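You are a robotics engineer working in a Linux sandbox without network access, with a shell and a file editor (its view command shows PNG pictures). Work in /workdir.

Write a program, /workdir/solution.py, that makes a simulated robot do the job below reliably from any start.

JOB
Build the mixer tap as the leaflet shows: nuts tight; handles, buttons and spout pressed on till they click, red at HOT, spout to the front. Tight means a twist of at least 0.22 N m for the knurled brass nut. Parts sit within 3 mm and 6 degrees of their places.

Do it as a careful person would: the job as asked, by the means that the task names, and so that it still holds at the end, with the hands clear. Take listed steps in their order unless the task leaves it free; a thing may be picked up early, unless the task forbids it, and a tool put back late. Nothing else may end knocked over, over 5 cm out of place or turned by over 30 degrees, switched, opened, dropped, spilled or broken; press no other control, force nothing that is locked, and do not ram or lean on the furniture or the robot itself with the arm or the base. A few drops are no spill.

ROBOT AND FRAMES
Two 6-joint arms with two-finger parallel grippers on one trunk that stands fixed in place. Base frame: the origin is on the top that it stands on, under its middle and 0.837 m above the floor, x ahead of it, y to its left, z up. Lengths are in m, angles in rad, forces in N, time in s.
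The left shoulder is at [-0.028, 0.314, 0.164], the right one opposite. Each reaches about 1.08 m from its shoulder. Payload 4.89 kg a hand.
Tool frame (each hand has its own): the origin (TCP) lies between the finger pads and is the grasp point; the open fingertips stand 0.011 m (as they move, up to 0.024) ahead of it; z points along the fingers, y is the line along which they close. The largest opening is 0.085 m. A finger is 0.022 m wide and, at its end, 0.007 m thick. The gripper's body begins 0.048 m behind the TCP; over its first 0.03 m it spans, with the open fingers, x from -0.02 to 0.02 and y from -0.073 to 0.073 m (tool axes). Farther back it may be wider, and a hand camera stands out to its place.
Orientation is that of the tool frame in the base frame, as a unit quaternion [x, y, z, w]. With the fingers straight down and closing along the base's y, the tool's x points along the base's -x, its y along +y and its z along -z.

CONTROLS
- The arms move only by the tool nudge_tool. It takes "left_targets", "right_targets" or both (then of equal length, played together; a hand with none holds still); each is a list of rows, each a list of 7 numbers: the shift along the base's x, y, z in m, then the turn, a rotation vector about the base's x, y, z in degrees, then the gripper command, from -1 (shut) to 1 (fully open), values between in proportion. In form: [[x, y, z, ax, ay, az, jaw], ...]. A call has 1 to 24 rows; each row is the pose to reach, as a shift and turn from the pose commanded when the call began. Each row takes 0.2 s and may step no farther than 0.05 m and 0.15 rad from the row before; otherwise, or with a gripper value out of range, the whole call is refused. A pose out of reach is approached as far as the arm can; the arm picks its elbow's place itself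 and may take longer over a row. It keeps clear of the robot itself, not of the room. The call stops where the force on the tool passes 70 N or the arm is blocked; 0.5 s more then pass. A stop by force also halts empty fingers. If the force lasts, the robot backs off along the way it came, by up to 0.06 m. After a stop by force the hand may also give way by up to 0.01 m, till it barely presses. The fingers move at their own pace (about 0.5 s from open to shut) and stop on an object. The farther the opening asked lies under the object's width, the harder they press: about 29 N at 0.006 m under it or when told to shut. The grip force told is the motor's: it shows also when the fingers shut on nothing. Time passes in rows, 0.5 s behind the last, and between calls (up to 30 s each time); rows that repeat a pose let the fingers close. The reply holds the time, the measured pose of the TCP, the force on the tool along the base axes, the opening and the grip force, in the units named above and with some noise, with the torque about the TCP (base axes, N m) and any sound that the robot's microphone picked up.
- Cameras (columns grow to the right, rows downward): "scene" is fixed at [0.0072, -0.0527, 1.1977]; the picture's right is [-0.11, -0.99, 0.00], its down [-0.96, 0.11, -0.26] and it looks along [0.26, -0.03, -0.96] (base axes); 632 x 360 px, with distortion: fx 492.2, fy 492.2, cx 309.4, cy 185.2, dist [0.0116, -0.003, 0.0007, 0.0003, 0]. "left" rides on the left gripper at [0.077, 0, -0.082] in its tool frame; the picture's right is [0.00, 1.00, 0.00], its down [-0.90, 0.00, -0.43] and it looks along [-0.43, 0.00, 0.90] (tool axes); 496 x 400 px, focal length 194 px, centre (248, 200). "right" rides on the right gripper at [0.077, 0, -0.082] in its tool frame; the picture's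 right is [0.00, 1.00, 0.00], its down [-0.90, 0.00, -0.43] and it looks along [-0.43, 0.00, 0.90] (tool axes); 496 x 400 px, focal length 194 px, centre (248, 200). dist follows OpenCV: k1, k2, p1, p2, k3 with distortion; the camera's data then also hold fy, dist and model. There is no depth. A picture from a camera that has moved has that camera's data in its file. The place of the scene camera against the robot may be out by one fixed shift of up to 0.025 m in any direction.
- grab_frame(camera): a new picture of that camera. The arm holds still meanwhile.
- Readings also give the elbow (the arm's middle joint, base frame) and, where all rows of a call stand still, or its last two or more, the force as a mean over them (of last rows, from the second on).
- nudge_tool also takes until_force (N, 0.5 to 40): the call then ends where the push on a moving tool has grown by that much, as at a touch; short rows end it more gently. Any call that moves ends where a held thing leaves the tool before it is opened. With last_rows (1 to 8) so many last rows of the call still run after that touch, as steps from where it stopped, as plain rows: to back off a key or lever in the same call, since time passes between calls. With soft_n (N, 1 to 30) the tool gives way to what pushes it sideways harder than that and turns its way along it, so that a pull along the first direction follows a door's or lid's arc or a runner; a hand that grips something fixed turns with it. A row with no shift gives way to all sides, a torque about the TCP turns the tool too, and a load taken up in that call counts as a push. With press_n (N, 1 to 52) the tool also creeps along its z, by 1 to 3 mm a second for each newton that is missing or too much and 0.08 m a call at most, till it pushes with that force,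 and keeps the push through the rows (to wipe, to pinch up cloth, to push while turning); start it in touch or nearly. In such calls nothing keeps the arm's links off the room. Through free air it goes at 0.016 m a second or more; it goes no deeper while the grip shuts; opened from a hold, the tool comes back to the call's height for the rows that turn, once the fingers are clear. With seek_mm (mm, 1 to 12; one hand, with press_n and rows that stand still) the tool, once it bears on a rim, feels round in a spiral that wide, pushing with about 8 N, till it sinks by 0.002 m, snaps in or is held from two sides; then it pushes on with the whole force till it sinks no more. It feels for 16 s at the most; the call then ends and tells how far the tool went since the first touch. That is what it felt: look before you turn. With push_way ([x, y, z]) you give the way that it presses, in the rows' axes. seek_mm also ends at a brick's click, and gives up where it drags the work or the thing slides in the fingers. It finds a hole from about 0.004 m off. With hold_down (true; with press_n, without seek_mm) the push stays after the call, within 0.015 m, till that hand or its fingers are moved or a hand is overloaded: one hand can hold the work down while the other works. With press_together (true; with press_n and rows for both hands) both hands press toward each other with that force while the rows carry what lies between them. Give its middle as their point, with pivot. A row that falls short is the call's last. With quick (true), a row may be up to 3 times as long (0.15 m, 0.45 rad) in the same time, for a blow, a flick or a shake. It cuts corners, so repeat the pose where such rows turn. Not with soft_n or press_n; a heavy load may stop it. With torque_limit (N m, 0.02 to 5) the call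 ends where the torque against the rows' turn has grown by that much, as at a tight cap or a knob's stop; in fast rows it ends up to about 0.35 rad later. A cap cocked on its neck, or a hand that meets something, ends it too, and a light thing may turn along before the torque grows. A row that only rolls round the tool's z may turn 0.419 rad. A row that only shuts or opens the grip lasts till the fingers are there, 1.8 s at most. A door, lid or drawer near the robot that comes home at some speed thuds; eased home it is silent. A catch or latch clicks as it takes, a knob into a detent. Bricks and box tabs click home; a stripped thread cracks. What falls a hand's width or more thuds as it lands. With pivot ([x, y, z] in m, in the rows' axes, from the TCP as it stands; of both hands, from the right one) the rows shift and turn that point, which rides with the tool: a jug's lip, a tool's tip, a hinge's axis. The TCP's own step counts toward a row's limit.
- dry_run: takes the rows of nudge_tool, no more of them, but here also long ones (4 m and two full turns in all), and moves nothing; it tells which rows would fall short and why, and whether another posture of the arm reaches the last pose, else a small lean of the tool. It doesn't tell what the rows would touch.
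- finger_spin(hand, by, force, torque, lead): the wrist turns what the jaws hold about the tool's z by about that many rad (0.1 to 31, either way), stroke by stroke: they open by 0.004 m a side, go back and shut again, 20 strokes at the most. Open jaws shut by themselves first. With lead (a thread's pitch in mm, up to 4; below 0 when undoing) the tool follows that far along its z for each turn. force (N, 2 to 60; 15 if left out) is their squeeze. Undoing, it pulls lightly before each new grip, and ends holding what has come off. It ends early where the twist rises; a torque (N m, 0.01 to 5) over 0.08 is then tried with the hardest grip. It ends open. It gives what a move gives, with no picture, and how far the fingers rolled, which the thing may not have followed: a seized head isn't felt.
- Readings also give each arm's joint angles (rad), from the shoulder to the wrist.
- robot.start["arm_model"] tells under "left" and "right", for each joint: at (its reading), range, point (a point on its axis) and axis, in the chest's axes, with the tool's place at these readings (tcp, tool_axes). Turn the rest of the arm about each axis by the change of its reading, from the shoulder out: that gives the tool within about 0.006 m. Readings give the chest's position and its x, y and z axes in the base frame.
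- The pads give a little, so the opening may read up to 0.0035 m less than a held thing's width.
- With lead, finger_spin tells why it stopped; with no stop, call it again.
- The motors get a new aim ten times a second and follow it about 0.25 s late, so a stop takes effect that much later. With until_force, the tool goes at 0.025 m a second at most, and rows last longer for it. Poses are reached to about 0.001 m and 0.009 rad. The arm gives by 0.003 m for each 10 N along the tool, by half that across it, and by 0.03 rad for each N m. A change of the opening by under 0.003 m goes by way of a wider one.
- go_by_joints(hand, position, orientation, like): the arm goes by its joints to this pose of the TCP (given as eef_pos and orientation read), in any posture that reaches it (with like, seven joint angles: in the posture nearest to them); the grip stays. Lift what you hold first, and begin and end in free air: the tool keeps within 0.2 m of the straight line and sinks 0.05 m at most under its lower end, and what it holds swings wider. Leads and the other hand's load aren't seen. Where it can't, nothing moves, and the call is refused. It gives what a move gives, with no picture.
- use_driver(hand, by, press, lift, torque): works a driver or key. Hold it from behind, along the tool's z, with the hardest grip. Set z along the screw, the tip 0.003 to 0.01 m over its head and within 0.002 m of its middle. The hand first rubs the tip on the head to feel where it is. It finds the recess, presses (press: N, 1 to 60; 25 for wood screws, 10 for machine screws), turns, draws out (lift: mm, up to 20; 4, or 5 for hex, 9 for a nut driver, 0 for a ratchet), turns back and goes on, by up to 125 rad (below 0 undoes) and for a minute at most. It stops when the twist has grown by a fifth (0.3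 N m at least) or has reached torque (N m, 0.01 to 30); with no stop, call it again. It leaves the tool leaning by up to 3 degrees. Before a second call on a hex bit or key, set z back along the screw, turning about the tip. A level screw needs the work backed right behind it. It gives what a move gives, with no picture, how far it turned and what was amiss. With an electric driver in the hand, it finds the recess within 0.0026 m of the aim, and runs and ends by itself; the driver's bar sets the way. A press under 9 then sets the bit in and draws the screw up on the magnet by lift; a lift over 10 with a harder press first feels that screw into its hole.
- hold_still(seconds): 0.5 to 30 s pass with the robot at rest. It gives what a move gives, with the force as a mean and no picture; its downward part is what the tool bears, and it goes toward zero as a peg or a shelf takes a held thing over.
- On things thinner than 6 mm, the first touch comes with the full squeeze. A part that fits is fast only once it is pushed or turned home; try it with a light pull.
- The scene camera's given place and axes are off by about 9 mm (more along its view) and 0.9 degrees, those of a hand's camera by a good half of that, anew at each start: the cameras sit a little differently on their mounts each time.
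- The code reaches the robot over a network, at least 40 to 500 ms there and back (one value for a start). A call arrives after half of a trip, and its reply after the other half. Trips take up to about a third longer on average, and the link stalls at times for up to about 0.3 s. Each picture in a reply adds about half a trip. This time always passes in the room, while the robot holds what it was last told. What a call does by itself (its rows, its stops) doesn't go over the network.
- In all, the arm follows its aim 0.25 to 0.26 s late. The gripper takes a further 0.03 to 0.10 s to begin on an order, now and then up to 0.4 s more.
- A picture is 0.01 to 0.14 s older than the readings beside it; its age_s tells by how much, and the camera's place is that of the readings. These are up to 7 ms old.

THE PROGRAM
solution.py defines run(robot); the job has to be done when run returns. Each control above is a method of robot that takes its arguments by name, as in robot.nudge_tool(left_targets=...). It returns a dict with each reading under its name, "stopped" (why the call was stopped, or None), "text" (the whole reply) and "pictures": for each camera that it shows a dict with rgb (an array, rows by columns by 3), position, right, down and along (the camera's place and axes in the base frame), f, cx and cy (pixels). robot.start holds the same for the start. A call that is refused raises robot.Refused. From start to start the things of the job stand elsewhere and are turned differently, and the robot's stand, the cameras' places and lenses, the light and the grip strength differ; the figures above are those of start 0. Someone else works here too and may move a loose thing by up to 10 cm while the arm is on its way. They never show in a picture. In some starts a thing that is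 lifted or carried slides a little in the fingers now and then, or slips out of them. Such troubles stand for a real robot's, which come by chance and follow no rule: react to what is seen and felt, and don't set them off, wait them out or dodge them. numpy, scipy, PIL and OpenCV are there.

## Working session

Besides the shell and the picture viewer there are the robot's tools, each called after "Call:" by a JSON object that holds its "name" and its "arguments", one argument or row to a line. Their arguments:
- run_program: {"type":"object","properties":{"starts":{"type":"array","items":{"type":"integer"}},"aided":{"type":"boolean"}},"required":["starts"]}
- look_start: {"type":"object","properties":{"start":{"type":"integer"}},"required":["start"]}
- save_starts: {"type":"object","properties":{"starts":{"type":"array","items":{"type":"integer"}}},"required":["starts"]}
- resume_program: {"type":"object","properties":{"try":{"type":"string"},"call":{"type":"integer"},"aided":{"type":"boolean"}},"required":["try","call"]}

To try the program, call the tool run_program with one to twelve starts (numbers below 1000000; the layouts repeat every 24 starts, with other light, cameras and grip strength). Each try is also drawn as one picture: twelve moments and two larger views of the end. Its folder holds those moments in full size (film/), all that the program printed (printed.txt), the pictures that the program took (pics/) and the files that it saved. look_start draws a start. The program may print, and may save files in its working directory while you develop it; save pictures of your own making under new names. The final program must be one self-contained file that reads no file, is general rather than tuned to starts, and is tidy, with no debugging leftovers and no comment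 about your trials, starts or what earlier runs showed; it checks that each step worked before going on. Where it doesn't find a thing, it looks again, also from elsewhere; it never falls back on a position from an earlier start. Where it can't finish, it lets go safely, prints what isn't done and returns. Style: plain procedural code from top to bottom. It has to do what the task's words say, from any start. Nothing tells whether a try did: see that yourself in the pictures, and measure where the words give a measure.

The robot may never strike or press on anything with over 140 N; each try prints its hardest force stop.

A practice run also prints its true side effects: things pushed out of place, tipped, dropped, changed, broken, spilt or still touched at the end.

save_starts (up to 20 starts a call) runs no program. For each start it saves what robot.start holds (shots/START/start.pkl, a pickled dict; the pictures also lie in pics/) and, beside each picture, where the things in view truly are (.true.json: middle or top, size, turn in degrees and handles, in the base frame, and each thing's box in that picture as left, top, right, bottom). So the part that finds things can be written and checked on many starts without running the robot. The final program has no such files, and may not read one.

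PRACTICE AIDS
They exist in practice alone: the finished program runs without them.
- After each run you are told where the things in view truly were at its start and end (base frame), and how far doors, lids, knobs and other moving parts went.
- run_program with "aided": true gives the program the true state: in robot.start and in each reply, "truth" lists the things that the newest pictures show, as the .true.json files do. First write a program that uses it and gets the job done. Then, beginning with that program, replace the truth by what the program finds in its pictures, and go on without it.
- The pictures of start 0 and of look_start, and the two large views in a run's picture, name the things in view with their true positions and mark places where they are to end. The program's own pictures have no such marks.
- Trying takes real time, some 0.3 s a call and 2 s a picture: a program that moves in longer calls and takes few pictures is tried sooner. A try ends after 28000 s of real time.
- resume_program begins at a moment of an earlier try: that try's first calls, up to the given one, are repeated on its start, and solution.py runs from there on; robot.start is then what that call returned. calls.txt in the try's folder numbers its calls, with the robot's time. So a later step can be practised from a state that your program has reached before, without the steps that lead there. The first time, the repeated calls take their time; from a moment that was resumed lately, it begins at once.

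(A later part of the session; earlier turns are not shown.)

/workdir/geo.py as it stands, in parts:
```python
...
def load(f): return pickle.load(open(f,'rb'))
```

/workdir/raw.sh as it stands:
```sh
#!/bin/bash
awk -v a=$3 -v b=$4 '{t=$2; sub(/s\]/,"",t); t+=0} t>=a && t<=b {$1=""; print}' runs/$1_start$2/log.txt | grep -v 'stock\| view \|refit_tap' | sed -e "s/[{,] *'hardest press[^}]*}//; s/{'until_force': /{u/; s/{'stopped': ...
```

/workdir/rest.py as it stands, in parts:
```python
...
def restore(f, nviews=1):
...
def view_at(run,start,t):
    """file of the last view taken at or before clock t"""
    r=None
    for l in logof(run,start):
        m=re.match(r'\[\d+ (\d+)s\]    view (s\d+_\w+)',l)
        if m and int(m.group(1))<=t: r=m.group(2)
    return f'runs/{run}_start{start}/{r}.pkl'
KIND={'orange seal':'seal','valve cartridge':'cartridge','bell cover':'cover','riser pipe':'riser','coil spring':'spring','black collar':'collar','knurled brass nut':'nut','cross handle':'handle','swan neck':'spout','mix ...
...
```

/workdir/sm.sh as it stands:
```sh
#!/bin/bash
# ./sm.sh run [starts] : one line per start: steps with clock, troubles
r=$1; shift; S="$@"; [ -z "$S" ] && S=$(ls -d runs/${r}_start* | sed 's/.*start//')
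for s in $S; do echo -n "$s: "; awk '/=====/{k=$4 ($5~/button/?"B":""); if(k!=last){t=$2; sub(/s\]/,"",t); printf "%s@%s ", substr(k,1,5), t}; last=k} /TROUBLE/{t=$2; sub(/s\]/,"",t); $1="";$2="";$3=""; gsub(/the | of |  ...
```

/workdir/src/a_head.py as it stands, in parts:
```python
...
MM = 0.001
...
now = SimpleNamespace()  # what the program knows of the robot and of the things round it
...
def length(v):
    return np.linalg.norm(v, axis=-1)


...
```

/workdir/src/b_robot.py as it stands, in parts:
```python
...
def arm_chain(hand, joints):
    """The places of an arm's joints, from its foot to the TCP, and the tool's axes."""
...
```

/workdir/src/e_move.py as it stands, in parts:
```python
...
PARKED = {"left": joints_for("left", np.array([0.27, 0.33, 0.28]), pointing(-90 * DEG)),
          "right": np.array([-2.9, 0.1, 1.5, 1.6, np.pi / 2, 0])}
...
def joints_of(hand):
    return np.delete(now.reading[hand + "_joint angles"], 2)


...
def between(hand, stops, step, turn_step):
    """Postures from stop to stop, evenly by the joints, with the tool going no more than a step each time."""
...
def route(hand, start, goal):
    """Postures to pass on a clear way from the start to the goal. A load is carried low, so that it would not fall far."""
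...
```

View /workdir/runs/038_start494/film.png

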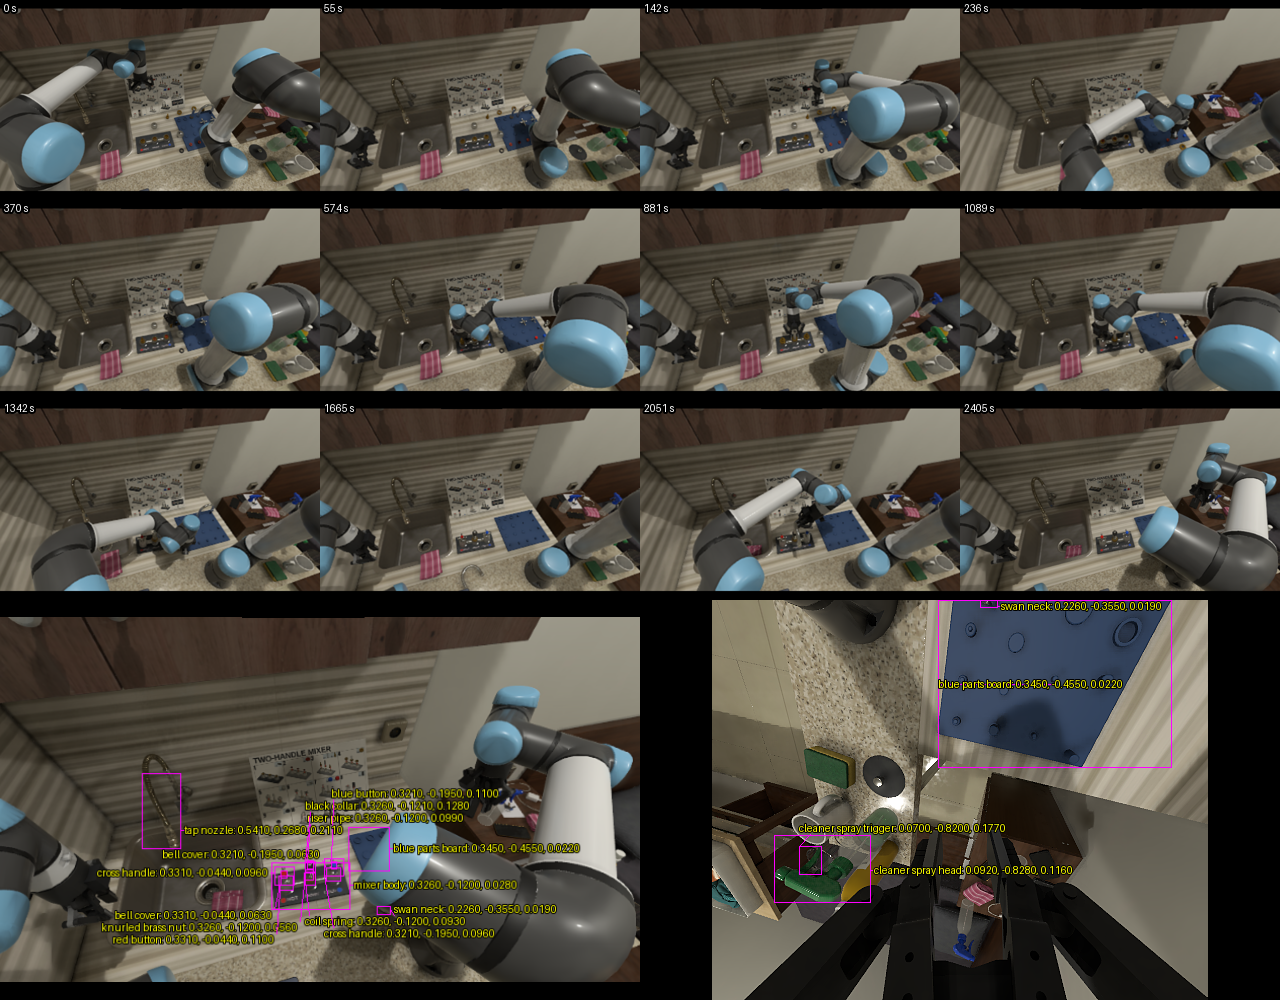

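```bash
cd /workdir; cat > t70.py <<'E'
from rest import *
import dev
for t0,t1,stop in ((148,169,[260.9,168.8,297.5]),(2385,2400,[240.8,59.1,321.7])):
    f0,f1=view_at('038',494,t0),view_at('038',494,t1)
    vs=restore(f1); goal=joints_of('left'); print(f1,goal)
    vs=restore(f0); start=joints_of('left'); print(f0,start)
    now.reading=dict(now.reading); now.reading['right_joint angles']=np.insert(PARKED['right'],2,0)
    now.busy='left'; now.jaw['left']=0.032
    stops=route('left',start,goal); P=between('left',stops,0.044,0.12)
    ch,_=arm_chain('left',P); k=length(ch[:,-1]-np.array(stop)*MM).argmin()
    print(len(stops),k,length(ch[k,-1]-np.array(stop)*MM))
    for j in range(0,k+3): print(j,np.round(P[j],2),'elbow',np.round(ch[j,2],3),np.round(ch[j,3],3),'w1',np.round(ch[j,4],3),'tcp',np.round(ch[j,-1],3))
E
python3 t70.py; ./raw.sh 038 494 2375 2402 200; cat runs/038_start494/printed.txt | tail -5
```

```text
runs/038_start494/s022_left.pkl [ 1.15  0.76  1.12  1.89  1.57 -0.94]
runs/038_start494/s021_right.pkl [-0.23 -0.8   2.21  1.41  1.57 -1.8 ]
6 6 0.01291668232420112
0 [-0.23 -0.8   2.21  1.41  1.57 -1.8 ] elbow [-0.2   0.22  0.46] [-0.23  0.34  0.46] w1 [0.14 0.43 0.52] tcp [0.27 0.33 0.28]
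1 [-0.12 -0.72  2.17  1.45  1.57 -1.73] elbow [-0.2   0.25  0.48] [-0.22  0.38  0.48] w1 [0.17 0.43 0.53] tcp [0.28 0.31 0.29]
2 [-0.01 -0.64  2.13  1.49  1.57 -1.66] elbow [-0.19  0.28  0.5 ] [-0.2   0.41  0.5 ] w1 [0.2  0.41 0.54] tcp [0.3  0.29 0.29]
3 [ 0.1  -0.56  2.1   1.53  1.57 -1.6 ] elbow [-0.18  0.31  0.52] [-0.17  0.44  0.52] w1 [0.22 0.4  0.54] tcp [0.31 0.26 0.3 ]
4 [ 0.21 -0.49  2.06  1.57  1.57 -1.53] elbow [-0.16  0.33  0.54] [-0.14  0.46  0.54] w1 [0.25 0.37 0.54] tcp [0.32 0.23 0.3 ]
5 [ 0.32 -0.49  2.06  1.57  1.57 -1.46] elbow [-0.17  0.35  0.54] [-0.13  0.48  0.54] w1 [0.24 0.35 0.54] tcp [0.3 0.2 0.3]
6 [ 0.43 -0.49  2.06  1.57  1.57 -1.39] elbow [-0.18  0.38  0.54] [-0.12  0.5   0.54] w1 [0.23 0.33 0.54] tcp [0.27 0.18 0.3 ]
7 [ 0.53 -0.49  2.06  1.57  1.57 -1.33] elbow [-0.18  0.4   0.54] [-0.12  0.52  0.54] w1 [0.22 0.32 0.54] tcp [0.24 0.15 0.3 ]
8 [ 0.64 -0.49  2.06  1.57  1.57 -1.26] elbow [-0.18  0.43  0.54] [-0.1   0.53  0.54] w1 [0.21 0.3  0.54] tcp [0.21 0.14 0.3 ]
runs/038_start494/s175_left.pkl [ 1.14  0.75  0.92  1.68  1.58 -1.76]
runs/038_start494/s175_left.pkl [ 1.14  0.75  0.92  1.68  1.58 -1.76]
5 0 0.4256411371233747
0 [ 1.14  0.75  0.92  1.68  1.58 -1.76] elbow [0.06 0.1  0.47] [0.17 0.15 0.47] w1 [ 0.34 -0.2   0.43] tcp [ 0.27 -0.34  0.19]
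2390s] L 24 [240.8 59.1 321.7] F [-0.2 0.3 -0.7] w 0.0301 {'stopped': 'stopped in row 14 (left hand): the arm was blocked (forearm on something outside); the commanded pose is now the measured one' 't
2390s] TROUBLE the L arm was held up on its way
2390s] ===== spout 2
2390s] plan spout R lean -75 [0. 0.] open 30 tilt 92 [261.9 -426.9 22.8] world 17 -75 seat
2399s] L 9 [269.6 329.3 280.7] F [-0.5 0.1 -0.3] w 0.0301 
CRASHTraceback (most recent call last):
  File "/workdir/t70.py", line 12, in <module>
    for j in range(0,k+3): print(j,np.round(P[j],2),'elbow',np.round(ch[j,2],3),np.round(ch[j,3],3),'w1',np.round(ch[j,4],3),'tcp',np.round(ch[j,-1],3))
                                            ~^^^
IndexError: index 1 is out of bounds for axis 0 with size 1
```

```bash
cd /workdir; ./raw.sh 038 493 1440 1470 260; grep -n "leant\|blocked" runs/0[0-3]*_start*/log.txt | cut -c1-260 | head -20
```

```text
1440s] L 12 {u3.5} [214.2 -69.6 133.3] F [-0.1 0.1 -0.3] w 0.018 foot [0.7 0.1 105.4] {'stopped': 'stopped in row 9 (left hand): touch' 'heard': 'snap'}
1440s] seated foot [0.7 0.1 105.4] clicked True
1440s] press_home
1442s] L 6 {p14.0} [214.1 -69.7 133. ] F [1.8 7.5 12.8] w 0.018 foot [0.9 0.3 105.1]
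1444s] L 2 [213.2 -69.1 129.5] F [-1.0 -0.5 0.0] w 0.0265
1445s] L 2 [213.3 -69.1 129.6] F [0.6 -0.4 0.0] w 0.0265
1446s] L 2 [213.3 -70.6 162.4] F [0.4 0.1 0.0] w 0.0265
1448s] colour 0.56 score 0.88 red button
1448s] shows_seated True red button 1 score 0.88 dz -1.6 col 0.56
1448s] PLACED red button TRUTH-est [-0.4 0.7 0. ] tilt 0 yaw -95.0
1448s] ===== blue button 3
1448s] plan blue button L lean 15 [7. 0.] open 32 tilt 0 [233.9 -476.2 19. ] world 15 15 seat
1452s] L 11 [239.5 -474.4 112.4] F [-0.3 0.9 0.8] w 0.0312
1454s] . hold_ R 0 {'seconds': 1.0} [-426.4 -676.3 334.7] F [-0.8 0.8 -0.2] w 0.0457
1454s] TROUBLE the L arm was held up on its way
1454s] ===== blue button 3
1454s] plan blue button L lean -15 [7. 0.] open 32 tilt 0 [233.9 -476.2 19. ] world -15 -15 seat
1460s] L 20 [230.1 -478.7 134.5] F [-0.1 0.3 -0.6] w 0.0312
1462s] . hold_ R 0 {'seconds': 1.0} [-426.4 -676.3 334.7] F [-0.1 0.5 0.4] w 0.0457
1462s] TROUBLE the L arm was held up on its way
1462s] ===== blue button 3
1462s] plan blue button R lean 15 [7. 0.] open 32 tilt 0 [233.9 -476.2 19. ] world 15 15 seat
1470s] L 24 [295.2 251.2 277.4] F [0.0 -0.2 0.6] w 0.0312
runs/021_start0/log.txt:16:  STOP stopped in row 16 (left hand): the arm was blocked (forearm on something outside); the commanded pose is now the measured one
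runs/024_start0/log.txt:1:  STOP stopped in row 4 (right hand): the arm was blocked; the commanded pose is now the measured one
runs/037_start354/log.txt:1276:[1044 2148s]    . nudge left 21  [265.3  80.8 396.9] F [0.1, -0.7, 0.8] w 0.0   {'stopped': 'stopped in row 10 (left hand): the arm was blocked (forearm on something outside); the commanded pose is now the measured one', 'the lef
runs/037_start354/log.txt:1281:[1046 2156s]    . nudge left 12  [256.3  73.6 391.5] F [0.3, -0.3, -0.3] w 0.0002   {'stopped': 'stopped in row 2 (left hand): the arm was blocked (forearm on something outside); the commanded pose is now the measured one', 'the 
runs/037_start354/log.txt:1286:[1048 2163s]    . nudge left 12  [247.1  79.5 387.7] F [-0.3, -0.2, -0.3] w 0.0   {'stopped': 'stopped in row 2 (left hand): the arm was blocked (forearm on something outside); the commanded pose is now the measured one', 'the le
runs/037_start354/log.txt:1288:[1049 2164s]    . nudge left 2  [247.1  79.4 387.6] F [-0.3, -0.3, -0.2] w 0.0301   {'the left forearm leant on something, up to 13 N': '', 'hardest press of base, trunk or arm so far': '56 N', 'stops so far': '3'}
runs/037_start354/log.txt:1291:[1050 2169s]    . nudge left 10  [246.5  79.9 385.6] F [0.1, 0.3, 0.1] w 0.0   {'stopped': 'stopped in row 2 (left hand): the arm was blocked (forearm on something outside); the commanded pose is now the measured one', 'the left 
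runs/037_start354/log.txt:1293:[1051 2170s]    . nudge left 2  [246.5  79.8 385.7] F [0.0, 0.2, -0.2] w 0.0302   {'the left forearm leant on something, up to 8 N': '', 'hardest press of base, trunk or arm so far': '56 N', 'stops so far': '4'}
runs/037_start354/log.txt:1296:[1052 2175s]    . nudge left 10  [245.8  80.1 383.7] F [-0.9, 0.2, 0.7] w 0.0   {'stopped': 'stopped in row 2 (left hand): the arm was blocked (forearm on something outside); the commanded pose is now the measured one', 'the left
runs/037_start354/log.txt:1298:[1053 2176s]    . nudge left 2  [245.9  80.1 383.7] F [0.1, -0.1, -0.4] w 0.03   {'the left forearm leant on something, up to 11 N': '', 'hardest press of base, trunk or arm so far': '56 N', 'stops so far': '5'}
runs/037_start354/log.txt:1301:[1054 2181s]    . nudge left 10  [245.   81.  380.3] F [-0.3, 1.4, 0.7] w 0.0001   {'stopped': 'stopped in row 2 (left hand): the arm was blocked (forearm on something outside); the commanded pose is now the measured one', 'the l
runs/037_start354/log.txt:1303:[1055 2182s]    . nudge left 2  [245.1  81.1 381.6] F [0.0, 0.0, -0.4] w 0.03   {'the left forearm leant on something, up to 15 N': '', 'hardest press of base, trunk or arm so far': '58 N', 'stops so far': '6'}
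runs/037_start354/log.txt:1306:[1056 2187s]    . nudge left 10  [243.5  81.6 379.4] F [-0.2, -0.7, 0.3] w 0.0   {'stopped': 'stopped in row 2 (left hand): the arm was blocked (forearm on something outside); the commanded pose is now the measured one', 'the lef
runs/037_start354/log.txt:1308:[1057 2188s]    . nudge left 2  [243.5  81.6 379.4] F [0.3, -0.7, 0.2] w 0.0297   {'the left forearm leant on something, up to 9 N': '', 'hardest press of base, trunk or arm so far': '58 N', 'stops so far': '7'}
runs/037_start354/log.txt:1311:[1058 2193s]    . nudge left 10  [242.8  82.  377.7] F [0.9, -0.5, 0.3] w 0.0001   {'stopped': 'stopped in row 2 (left hand): the arm was blocked (forearm on something outside); the commanded pose is now the measured one', 'the l
runs/037_start354/log.txt:1313:[1059 2195s]    . nudge left 2  [242.8  81.9 377.6] F [-0.1, -0.2, -1.1] w 0.0299   {'the left forearm leant on something, up to 13 N': '', 'hardest press of base, trunk or arm so far': '58 N', 'stops so far': '8'}
runs/037_start354/log.txt:1316:[1060 2200s]    . nudge left 10  [241.9  82.8 375.5] F [0.0, 0.7, 0.1] w 0.0002   {'stopped': 'stopped in row 2 (left hand): the arm was blocked (forearm on something outside); the commanded pose is now the measured one', 'the le
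runs/037_start354/log.txt:1318:[1061 2201s]    . nudge left 2  [242.1  82.9 376.2] F [0.2, 0.2, -0.6] w 0.03   {'the left forearm leant on something, up to 9 N': '', 'hardest press of base, trunk or arm so far': '58 N', 'stops so far': '9'}
runs/037_start354/log.txt:1321:[1062 2207s]    . nudge left 10  [240.2  84.  373.7] F [-1.0, -0.5, 0.3] w 0.0   {'stopped': 'stopped in row 2 (left hand): the arm was blocked (forearm on something outside); the commanded pose is now the measured one', 'the lef
runs/037_start354/log.txt:1324:[1063 2208s]    . nudge left 2  [240.2  83.9 373.8] F [0.7, 0.0, 0.4] w 0.0302   {'the left forearm leant on something, up to 6 N': '', 'hardest press of base, trunk or arm so far': '58 N', 'stops so far': '10'}
```

```bash
cd /workdir; cat > t70.py <<'E'
from rest import *
L=pickle.load(open('layouts.pkl','rb'))
print(type(L), list(L)[:3] if isinstance(L,dict) else len(L))
for k in range(24):
    T=L[k]
    if isinstance(T,dict): T=list(T.values())
    names={t['name']:t for t in T}
    print(k,[(n,np.round(names[n].get('centre',names[n].get('top')),3).tolist()) for n in names if n in('tap nozzle','cleaner spray head','blue parts board')], sorted(set(names)-set(KIND)-{'red button','blue button','tap nozzle','cleaner spray head','cleaner spray trigger'}))
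E
python3 t70.py; ls shots | head -30; ls start0/pics; ls runs/037_start354 | tail -5; sed -n 10,20p runs/021_start0/log.txt | cut -c1-300
```

```text
<class 'dict'> [0, 1, 2]
0 [] []
1 [] []
2 [] ['mixer tap leaflet']
3 [] []
4 [] []
5 [] []
6 [] []
7 [] []
8 [] []
9 [] []
10 [] []
11 [] []
12 [] []
13 [] []
14 [] []
15 [] []
16 [] []
17 [] []
18 [] []
19 [] []
20 [] []
21 [] []
22 [] []
23 [] []
0
1
10
11
12
13
14
15
16
17
18
19
2
20
21
22
23
24
25
3
4
48
5
6
7
8
9
000_left.json
000_left.png
000_right.json
000_right.png
000_scene.json
000_scene.png
s169_left.pkl
s170_left.pkl
s171_left.pkl
s172_left.pkl
solution.py
seek t 827.3 p [192.4 -74.6  91.9] F [-1.1, -2.0, 5.9] T [-0.07, 0.07, 0.03] w 0.0431 23.3 {'the left tool went since the first touch': '[-0.0017, -0.0003, -0.0062]'}
    []
   truth [([0.19, -0.076, 0.086], 20, -148.0), ([0.334, -0.015, 0.063], 0, -54.0)]
   truth [([0.265, -0.044, 0.028], 0, 22.0)]
   truth [([0.19, -0.076, 0.086], 20, -148.0), ([0.334, -0.015, 0.063], 0, -54.0)]
   truth [([0.194, -0.073, 0.074], 0, -43.0), ([0.335, -0.015, 0.074], 0, 4.0)]
  STOP stopped in row 16 (left hand): the arm was blocked (forearm on something outside); the commanded pose is now the measured one
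```

```bash
cd /workdir; ls shots/14 shots/14/pics; cat > t70.py <<'E'
from rest import *
import json
for k in range(24):
    names={}
    for f in glob.glob(f'shots/{k}/pics/*.true.json'):
        J=json.load(open(f)); J=J if isinstance(J,list) else J.get('things',J)
        for t in J: names[t['name']]=t
    print(k,[(n[:11],np.round(names[n].get('centre',names[n].get('top')),3).tolist()) for n in sorted(names) if n not in KIND and 'button' not in n])
ims=[cv2.resize(cv2.imread(f'shots/{k}/pics/000_scene.png'),None,fx=1,fy=1) for k in (14,18,0,8)]
cv2.imwrite('v/a.png',np.vstack([np.hstack(ims[:2]),np.hstack(ims[2:])]))
E
python3 t70.py
```

```text
shots/14:
pics
start.pkl

shots/14/pics:
000_left.json
000_left.png
000_left.true.json
000_right.json
000_right.png
000_right.true.json
000_scene.json
000_scene.png
000_scene.true.json
0 []
1 []
2 []
3 []
4 []
5 []
6 []
7 []
8 []
9 []
10 []
11 []
12 []
13 []
14 []
15 []
16 []
17 []
18 []
19 []
20 []
21 []
22 []
23 []
```

View /workdir/v/a.png

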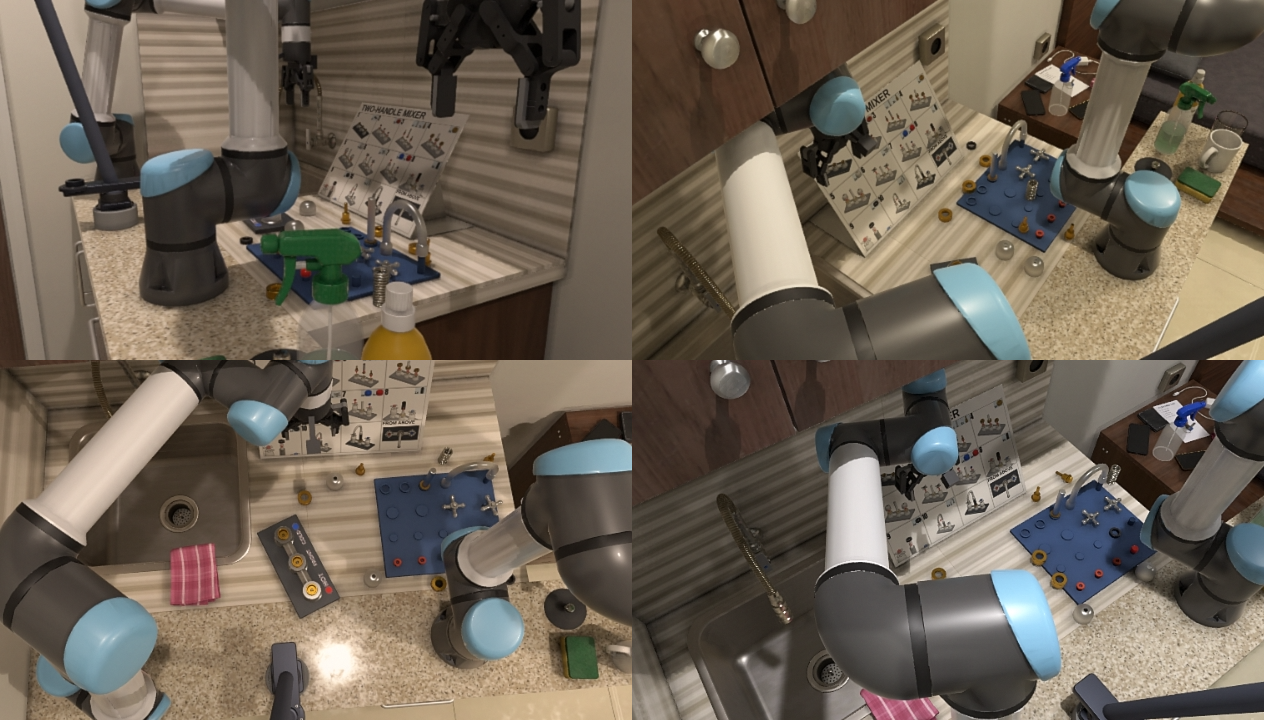

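```bash
cd /workdir; cat > t70.py <<'E'
from rest import *
import collections
R=collections.defaultdict(dict)
for d in sorted(glob.glob('runs/0*_start*')):
    s=int(d.split('start')[1]); fs=sorted(glob.glob(d+'/s[0-9]*.pkl'))
    if d[5:8] not in ('007','008','025','026','038','037'): continue
    for f in fs[::1 if len(fs)<30 else 3]:
        try: p=pickle.load(open(f,'rb'))
        except Exception: continue
        for t in p.get('truth') or []:
            if (t['name'] not in KIND or t['name']=='blue parts board') and 'button' not in t['name']: R[s%24].setdefault(t['name'],(np.round(t.get('centre',t.get('top')),3).tolist(),t.get('size')))
for k in sorted(R): print(k,{n:v[0] if 'board' in n or 'leaflet' in n else v for n,v in R[k].items()})
E
python3 t70.py | cut -c1-420; ./sm.sh 038 488 | cut -c1-900
```

```text
0 {'mixer tap leaflet': [0.645, -0.179, 0.133], 'tap nozzle': ([0.541, 0.318, 0.211], None), 'checked cloth': ([0.262, 0.213, 0.01], None), 'blue parts board': [0.345, -0.405, 0.022], 'top counter drawer': ([0.137, -0.314, -0.152], None), 'tap lever': ([0.659, 0.306, 0.123], None), 'sink plug': ([0.105, -0.675, 0.014], [0.1, 0.1, 0.028])}
2 {'mixer tap leaflet': [0.645, -0.215, 0.133], 'tap nozzle': ([0.541, 0.268, 0.211], None), 'checked cloth': ([0.262, 0.163, 0.01], None), 'blue parts board': [0.336, -0.457, 0.022], 'tap lever': ([0.659, 0.255, 0.123], None), 'tap spout': ([0.699, 0.254, 0.238], None), 'top counter drawer': ([0.137, -0.364, -0.152], None)}
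3 {'tap nozzle': ([0.541, 0.268, 0.211], None), 'blue parts board': [0.345, -0.455, 0.022], 'checked cloth': ([0.262, 0.163, 0.01], None), 'mixer tap leaflet': [0.642, -0.226, 0.133]}
10 {'mixer tap leaflet': [0.645, -0.115, 0.133], 'checked cloth': ([0.262, 0.263, 0.01], None), 'tap nozzle': ([0.541, 0.368, 0.211], None)}
12 {'mixer tap leaflet': [0.645, -0.115, 0.133], 'checked cloth': ([0.262, 0.263, 0.01], None), 'tap nozzle': ([0.541, 0.368, 0.211], None), 'blue parts board': [0.345, -0.355, 0.022], 'top counter drawer': ([0.137, -0.264, -0.152], None), 'sink plug': ([0.105, -0.625, 0.014], [0.1, 0.1, 0.028])}
13 {'mixer tap leaflet': [0.644, -0.123, 0.133], 'checked cloth': ([0.262, 0.263, 0.01], None), 'tap nozzle': ([0.541, 0.368, 0.211], None), 'blue parts board': [0.34, -0.364, 0.022], 'top counter drawer': ([0.137, -0.264, -0.152], None)}
14 {'mixer tap leaflet': [0.645, -0.215, 0.133], 'tap nozzle': ([0.541, 0.268, 0.211], None), 'blue parts board': [0.345, -0.455, 0.022], 'checked cloth': ([0.262, 0.163, 0.01], None)}
17 {'mixer tap leaflet': [0.647, -0.212, 0.133], 'tap nozzle': ([0.541, 0.268, 0.211], None), 'checked cloth': ([0.262, 0.163, 0.01], None), 'tap hose': ([0.645, 0.261, 0.346], None), 'blue parts board': [0.345, -0.455, 0.022]}
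20 {'tap nozzle': ([0.491, 0.318, 0.211], None), 'mixer tap leaflet': [0.599, -0.236, 0.133], 'blue parts board': [0.295, -0.405, 0.022]}
23 {'mixer tap leaflet': [0.64, -0.243, 0.133]}
488: SV seal@83 cartr@214 sd sd riser@402 nut@441 tight@487 nut@582 tight@628 nut@719 <760 a part slipped out finger> SV perch? SV <960 right arm does not get th> <998 no nut can be got hold of> perch? SV <1127 no nut can be got hold of> perch? SV <1206 right arm does not get th> <1245 no nut can be got hold of> perch? SV <1366 no nut can be got hold of> perch? SV <1520 no nut can be got hold of> perch? SV <1636 no nut can be got hold of> perch? SV <1758 no nut can be got hold of> perch? SV <1912 no nut can be got hold of> perch? SV <2030 no nut can be got hold of> perch? SV <2158 no nut can be got hold of> perch? SV <2280 no nut can be got hold of> <2280 no nut can be got hold of> END 2296s]
```

```bash
cd /workdir; ls runs | tr '\n' ' '; du -sh runs; df -h . | tail -1; cat src/c_kit.py src/i_look.py
```

```text
003_start0 004_start0 005_start0 006_start1 007_start0 007_start1 007_start10 007_start11 007_start2 007_start3 007_start4 007_start5 007_start6 007_start7 007_start8 007_start9 008_start12 008_start13 008_start14 008_start15 008_start16 008_start17 008_start18 008_start19 008_start20 008_start21 008_start22 008_start23 009_start0 009_start2 010_start0 011_start0 012_start0 013_start0 014_start0 015_start0 016_start0 017_start0 018_start0 019_start0 020_start0 021_start0 022_start0 023_start0 024_start0 025_start240 025_start247 026_start241 026_start242 026_start245 026_start246 026_start248 026_start250 026_start252 026_start253 026_start255 026_start256 026_start260 026_start262 027_start0 027_start2 027_start3 027_start4 028_start0 028_start2 028_start4 029_start0 029_start2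 030_start0 031_start2 032_start0 032_start2 032_start3 032_start4 033_start0 033_start3 033_start4 034_start0 034_start2 034_start3 034_start4 035_start313 035_start317 035_start318 035_start319 035_start320 035_start321 035_start322 035_start324 035_start325 035_start326 035_start328 035_start329 036_start318 037_start336 037_start338 037_start339 037_start340 037_start347 037_start351 037_start354 037_start355 037_start356 037_start357 037_start358 037_start359 038_start481 038_start485 038_start486 038_start487 038_start488 038_start489 038_start490 038_start492 038_start493 038_start494 038_start496 038_start497 3.9G	runs
/dev/vda        252G  5.4G   76G   7% /


# ---------------------------------------------------------------- the kit

def shape(pieces=(), loops=(), rods=(), slab=None, studs=(), bore=((-1, 0),)):
    """A shape from measures in mm, its foot at the origin.

    pieces: convex round bodies as (radius, height) from below; loops: further edges that show; rods: (end, end, radius);
    slab: half length, half width and height of a flat base; studs: (x, y, radius, top) of what stands on it;
    bore: its hollow as (radius, height) from below.
    """
    balls = [with_radius(ring(r, z, int(r + 3)), 0.0) for piece in pieces for r, z in spread(piece, 8)]
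    balls += [with_radius(spread([a, b], r), r) for a, b, r in rods]
    balls += [with_radius(ring(r, z, int(r + 3)) + [x, y, 0], 0.0) for x, y, r, top in studs for z in np.arange(top, 12, -8)]
    if slab:
        rim = np.array([(1, 1, 1), (-1, 1, 1), (-1, -1, 1), (1, -1, 1), (1, 1, 1)]) * slab
        loops, balls = [spread(rim, 10)[:-1], *loops], balls + [with_radius(spread(rim, 6), 0.0)]
    balls = np.vstack(balls) * MM
    low, high = (balls[:, :3] - balls[:, 3:]).min(0), (balls[:, :3] + balls[:, 3:]).max(0)
    return SimpleNamespace(pieces=[np.array(piece) * MM for piece in pieces], loops=[loop * MM for loop in loops],
                           rods=[(np.array(a) * MM, np.array(b) * MM, r * MM) for a, b, r in rods], slab=slab and np.array(slab) * MM,
                           bore=np.array(bore) * MM, balls=balls, middle=(low + high) / 2, height=high[2],
                           size=(length(balls[:, :3] - (low + high) / 2) + balls[:, 3]).max())


FOOT = [[(9, 0), (9, 8)], [(12.5, 8), (12.5, 10.5)]]
SWAN_NECK = [(0, 0, 30)] + [(52 - 52 * np.cos(a), 0, 63 + 52 * np.sin(a)) for a in np.linspace(0, np.pi, 9)] + [(104, 0, 56)]
CROSS = [EX, EY, -EX, -EY]
BUTTON = shape([[(8.8, 0), (8.8, 8.5), (7.8, 10)]], [ring(4.3, 0)])
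PEDESTALS = np.array([(-97.5, 119 - 60 * k, 19) for k in range(5)])
SHAPES = {
    "seal": shape([[(8.6, 0), (9, 0.6), (9, 5.4), (8.6, 6)]], [ring(3.8, 6), ring(3.8, 0)]),
    "riser": shape(FOOT + [[(7.5, 10.5), (7.5, 102)]], [ring(7.5, 102)]),
    "cartridge": shape(FOOT + [[(8.9, 10.5), (8.9, 26), (8.3, 26.6)], [(3.9, 26.6), (3.9, 52), (3.2, 52.6)]]),
    "nut": shape([[(18, 0), (18, 14.3), (17.3, 15)]], [ring(17.7, 14.7), ring(10, 15), ring(10, 12), ring(13.7, 0), ring(17.7, 0)],
                 bore=[(13.7, 11.9), (9.8, 12)]),
    "cover": shape([[(22, 0), (22, 17), (21, 23), (18, 28), (13, 32.5), (8, 34)]], [ring(4.7, 34), ring(21.5, 0)],
                   bore=[(20.5, 17), (16.5, 28), (4.7, 33)]),
    "handle": shape([[(9, 0), (9, 22), (8, 23)], [(3.5, 23), (3.5, 29)]], [ring(8.9, 0), ring(4.6, 0)],
                    rods=[(way * a + 17 * UP, way * 22.5 + 17 * UP, r) for way in CROSS for a, r in ((10, 3.7), (22.45, 5.8))]),
    "red button": BUTTON,
    "blue button": BUTTON,
    "spring": shape([[(12, 0), (12, 60)]], [ring(9, 60), ring(9, 0)]),
    "collar": shape([[(14, 0), (14, 10)]], [ring(14, 10), ring(14, 0), ring(8.5, 10), ring(8.5, 0)], bore=[(8.5, 0)]),
    "spout": shape([[(12, 0), (12, 24)]], [ring(10, z) + 104 * EX for z in (35, 54)],
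                   [(a, b, 8) for a, b in zip(SWAN_NECK, SWAN_NECK[1:])] + [((104, 0, 41), (104, 0, 50), 10)]),
    "socket": shape([[(25, 14), (25, 16.5), (22, 20)], [(22, 20), (22, 43.6)], [(13, 45.5), (13, 56)]],
                    [ring(22, 43.6), ring(13, 56), ring(10.3, 56)]),
    "plate": shape(slab=(120, 55, 12), loops=[ring(8.5, 12) + [x, -38, 0] for x in (-90, 90)],
                   rods=[((18 * k, 0, 28), (58 * k, 0, 28), 12) for k in (-1, 1)]),
    "tray": shape(slab=(128.5, 149, 10), studs=[(x, y, r, top + pin) for x, y, top in PEDESTALS for r, pin in ((6, 0), (3, 6))]
                  + [(97.5, y, 13, 16) for y in (123, 73, 24)] + [(32.5, y, 15, 13) for y in (114, 38)] + [(32.5, y, 3.5, 26) for y in (-36, -115)]
                  + [(-32.5, y, 10, 13) for y in (118, 56, -7, -64)] + [(-32.5, -123, 8, 28), (97.5, -28, 7, 30), (97.5, -132, 8, 44)]),
}
SOCKET_SPACING, RED_DOT, BLUE_DOT = 0.076, np.array([-0.09, -0.038, 0]), np.array([0.09, -0.038, 0])


def thing(kind, origin, axes=np.eye(3)):
    return SimpleNamespace(kind=kind, shape=SHAPES[kind], origin=np.asarray(origin, float), axes=axes)


def shifted(part, shift, spin=np.eye(3), pivot=np.zeros(3)):
    return thing(part.kind, pivot + shift + spin @ (part.origin - pivot), spin @ part.axes)


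def upended(part):
    return shifted(part, np.zeros(3), turn(part.axes[:, 0] * np.pi), middle_of(part))


def without(parts, part):
    return [each for each in parts if each is not part]


def middle_of(part):
    return part.origin + part.axes @ part.shape.middle


def balls_of(parts):
    return np.vstack([np.zeros((0, 4))] + [with_radius(p.origin + p.shape.balls[:, :3] @ p.axes.T, p.shape.balls[:, 3]) for p in parts])


def inside(form, points, skin):
    """Which points, in a shape's own frame, lie deeper than the skin in it."""
    radii, found = np.hypot(points[..., 0], points[..., 1]), np.zeros(points.shape[:-1], bool)
    for piece in form.pieces:
        found |= radii < np.interp(points[..., 2], piece[:, 1], piece[:, 0], left=0, right=0) - skin
    found &= radii > np.interp(points[..., 2], form.bore[:, 1], form.bore[:, 0]) + skin
    for a, b, radius in form.rods:
        along = np.clip((points - a) @ (b - a) / dot(b - a, b - a), 0, 1)
        found |= length(points - a - along[..., None] * (b - a)) < radius - skin
    return found


# ---------------------------------------------------------------- keeping track of things

def loose(kind):
    return [part for part in now.loose if part.kind == kind]


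def missing(kind):
    """How many parts of this kind are still to be fitted and have no known place."""
    wanted = sum(step[0] == kind for step in STEPS)
    return wanted - sum(part.kind == kind for part in things() + [now.load] * bool(now.load))


def moved_with(parts, before, after):
    return [shifted(part, after.origin - before.origin, after.axes @ before.axes.T, before.origin) for part in parts]


def refit_tap(views):
    """Follows the tap where it has slid a little. Tells whether it is there."""
    tap = slide(views, now.tap, [EX, EY], 0.005)
    tap, score = fit(views, tap, [EX, EY], [UP], blurs=(2, 1, 0.7))
    if score > 0.4:
        now.tap = tap
    return score > 0.4


def refit_tray(views):
    """Follows the tray, and what lies on it, where it has clearly slid. Tells whether it is there."""
    before = fit(views, [now.tray], [], blurs=(0.7,))[1]
    (tray,), score = fit(views, slide(views, [now.tray], [EX, EY], 0.008), [EX, EY], [UP], blurs=(3, 1.5, 1, 0.7))
    if score > max(before + 0.08, 0.3):
        now.loose = [moved_with([part], now.tray, tray)[0] if on_slab(now.tray, middle_of(part)) else part for part in now.loose]
        now.tray = tray
    return max(before, score) > 0.3


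def take_stock(views, bar, place=None):
    """Measures anew the loose parts that the views show, all or those near a place, and takes in missing ones that are surer than the bar.

    Away from the place the bar is higher. Gives the hunches: what looks like a missing part, but not surely enough.
    """
    def is_near(part):
        return place is None or length(level(middle_of(part) - place)) < 0.1

    sight, hunches = sum(cell_worth(view) for view in views), []
    for part in now.loose:
        middle = middle_of(part)
        if at_cells(sight, middle[None])[0] > 1.2 and is_near(part):
            now.loose, near = without(now.loose, part), best_views(views, middle)
            part, score = measure(near, part, things())
            now.loose += [part] * bool(sureness(near, part, score) > 0.9)
    open_top = (room_gap(CELLS + 0.01 * UP) > 0) & (length(CELLS[..., None, :] - trunk_balls()[[0, 4, 8], :3]).min(-1) > 0.08)
    for kind in filter(missing, RESTS):
        found = [(sure - (bar if is_near(part) else 1.2), part) for sure, part in find_parts(views, kind, missing(kind), (sight > 0.3) & open_top)]
        found.sort(key=lambda pair: -pair[0])
        now.loose += [part for surplus, part in found if surplus > 0][:missing(kind)]
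        hunches += [part for surplus, part in found if surplus <= 0][:3]
    return hunches


def survey(earlier=()):
    """Looks over the whole top with both hands' cameras, then closely at each hunch.

    The first time, it also finds how the cameras sit, and the leaflet.
    """
    views = {hand: look_over(hand) for hand in ([now.busy] if now.load else ["right", "left"])}
    if not now.tint:
        points, tint = [], {}
        for hand in HANDS:
            now.mount[hand], matched = calibrate(views[hand])
            tint[hand] = counter_tint([correct_view(view, now.mount[hand]) for view in views[hand]])
            points.append(matched)
        now.tint, now.leaflet = tint, find_leaflet(np.vstack(points))
    views = sum(views.values(), list(earlier))
    if not now.tray or not refit_tray(views):
        now.tray = find_tray(views)
    if not now.tap:
        now.tap = find_body(views)
    elif not refit_tap(best_views(views, now.tap[0].origin)):
        now.tap = moved_with(now.tap, now.tap[0], find_body(views)[0])
    for hunch in take_stock(views, 1.0):
        close = views_round(middle_of(hunch)) if missing(hunch.kind) else []
        if close:
            take_stock(close, 0.9, middle_of(hunch))


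def look_again(place, views):
    """Takes stock of a place by these views of it; if a thing is then missing, looks over the whole top."""
    near = lambda part, reach: length(level(part.origin - place)) < reach
    if views and (not near(now.tray, 0.2) or refit_tray(views)) and (not near(now.tap[0], 0.15) or refit_tap(views)):
        take_stock(views, 0.97, place)
        if not any(map(missing, RESTS)):
            return
    survey(views)


def view_from(hand, tcp, tool):
    """A view from this pose, or from as near over it as there is room."""
    go(hand, tcp, tool)
    return take_view(hand)


def views_from(hand, tcp, tool):
    """The view from this pose in a list, which is empty if the hand does not get there."""
    try:
        return [view_from(hand, tcp, tool)]
    except Trouble:
        lift_clear(now.busy)
        return []


def views_round(place, count=4):
    """Views of a place from several sides, by whichever hand gets there."""
    views, yaws = [], bearing(now.aim[now.busy][1][:, 0]) + np.pi + np.array([0, 90, 180, 270, 45, 135, 225, 315]) * DEG
    for hand, (back, height), yaw in itertools.product([now.busy] + [other(now.busy)] * (not now.load), [(0.04, 0.15), (0.09, 0.2)], yaws):
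        tcp, tool = level(place) - back * heading(yaw) + max(height, place[2] + 0.08) * UP, pointing(yaw)
        joints = joints_for(hand, tcp, tool)[None]
        if len(views) < count and joints[0, 2] > 0.6 and room_for(hand, joints, FULL_OPENING, [])[0] > 0.015:
            views += views_from(hand, tcp, tool)
    return views
```

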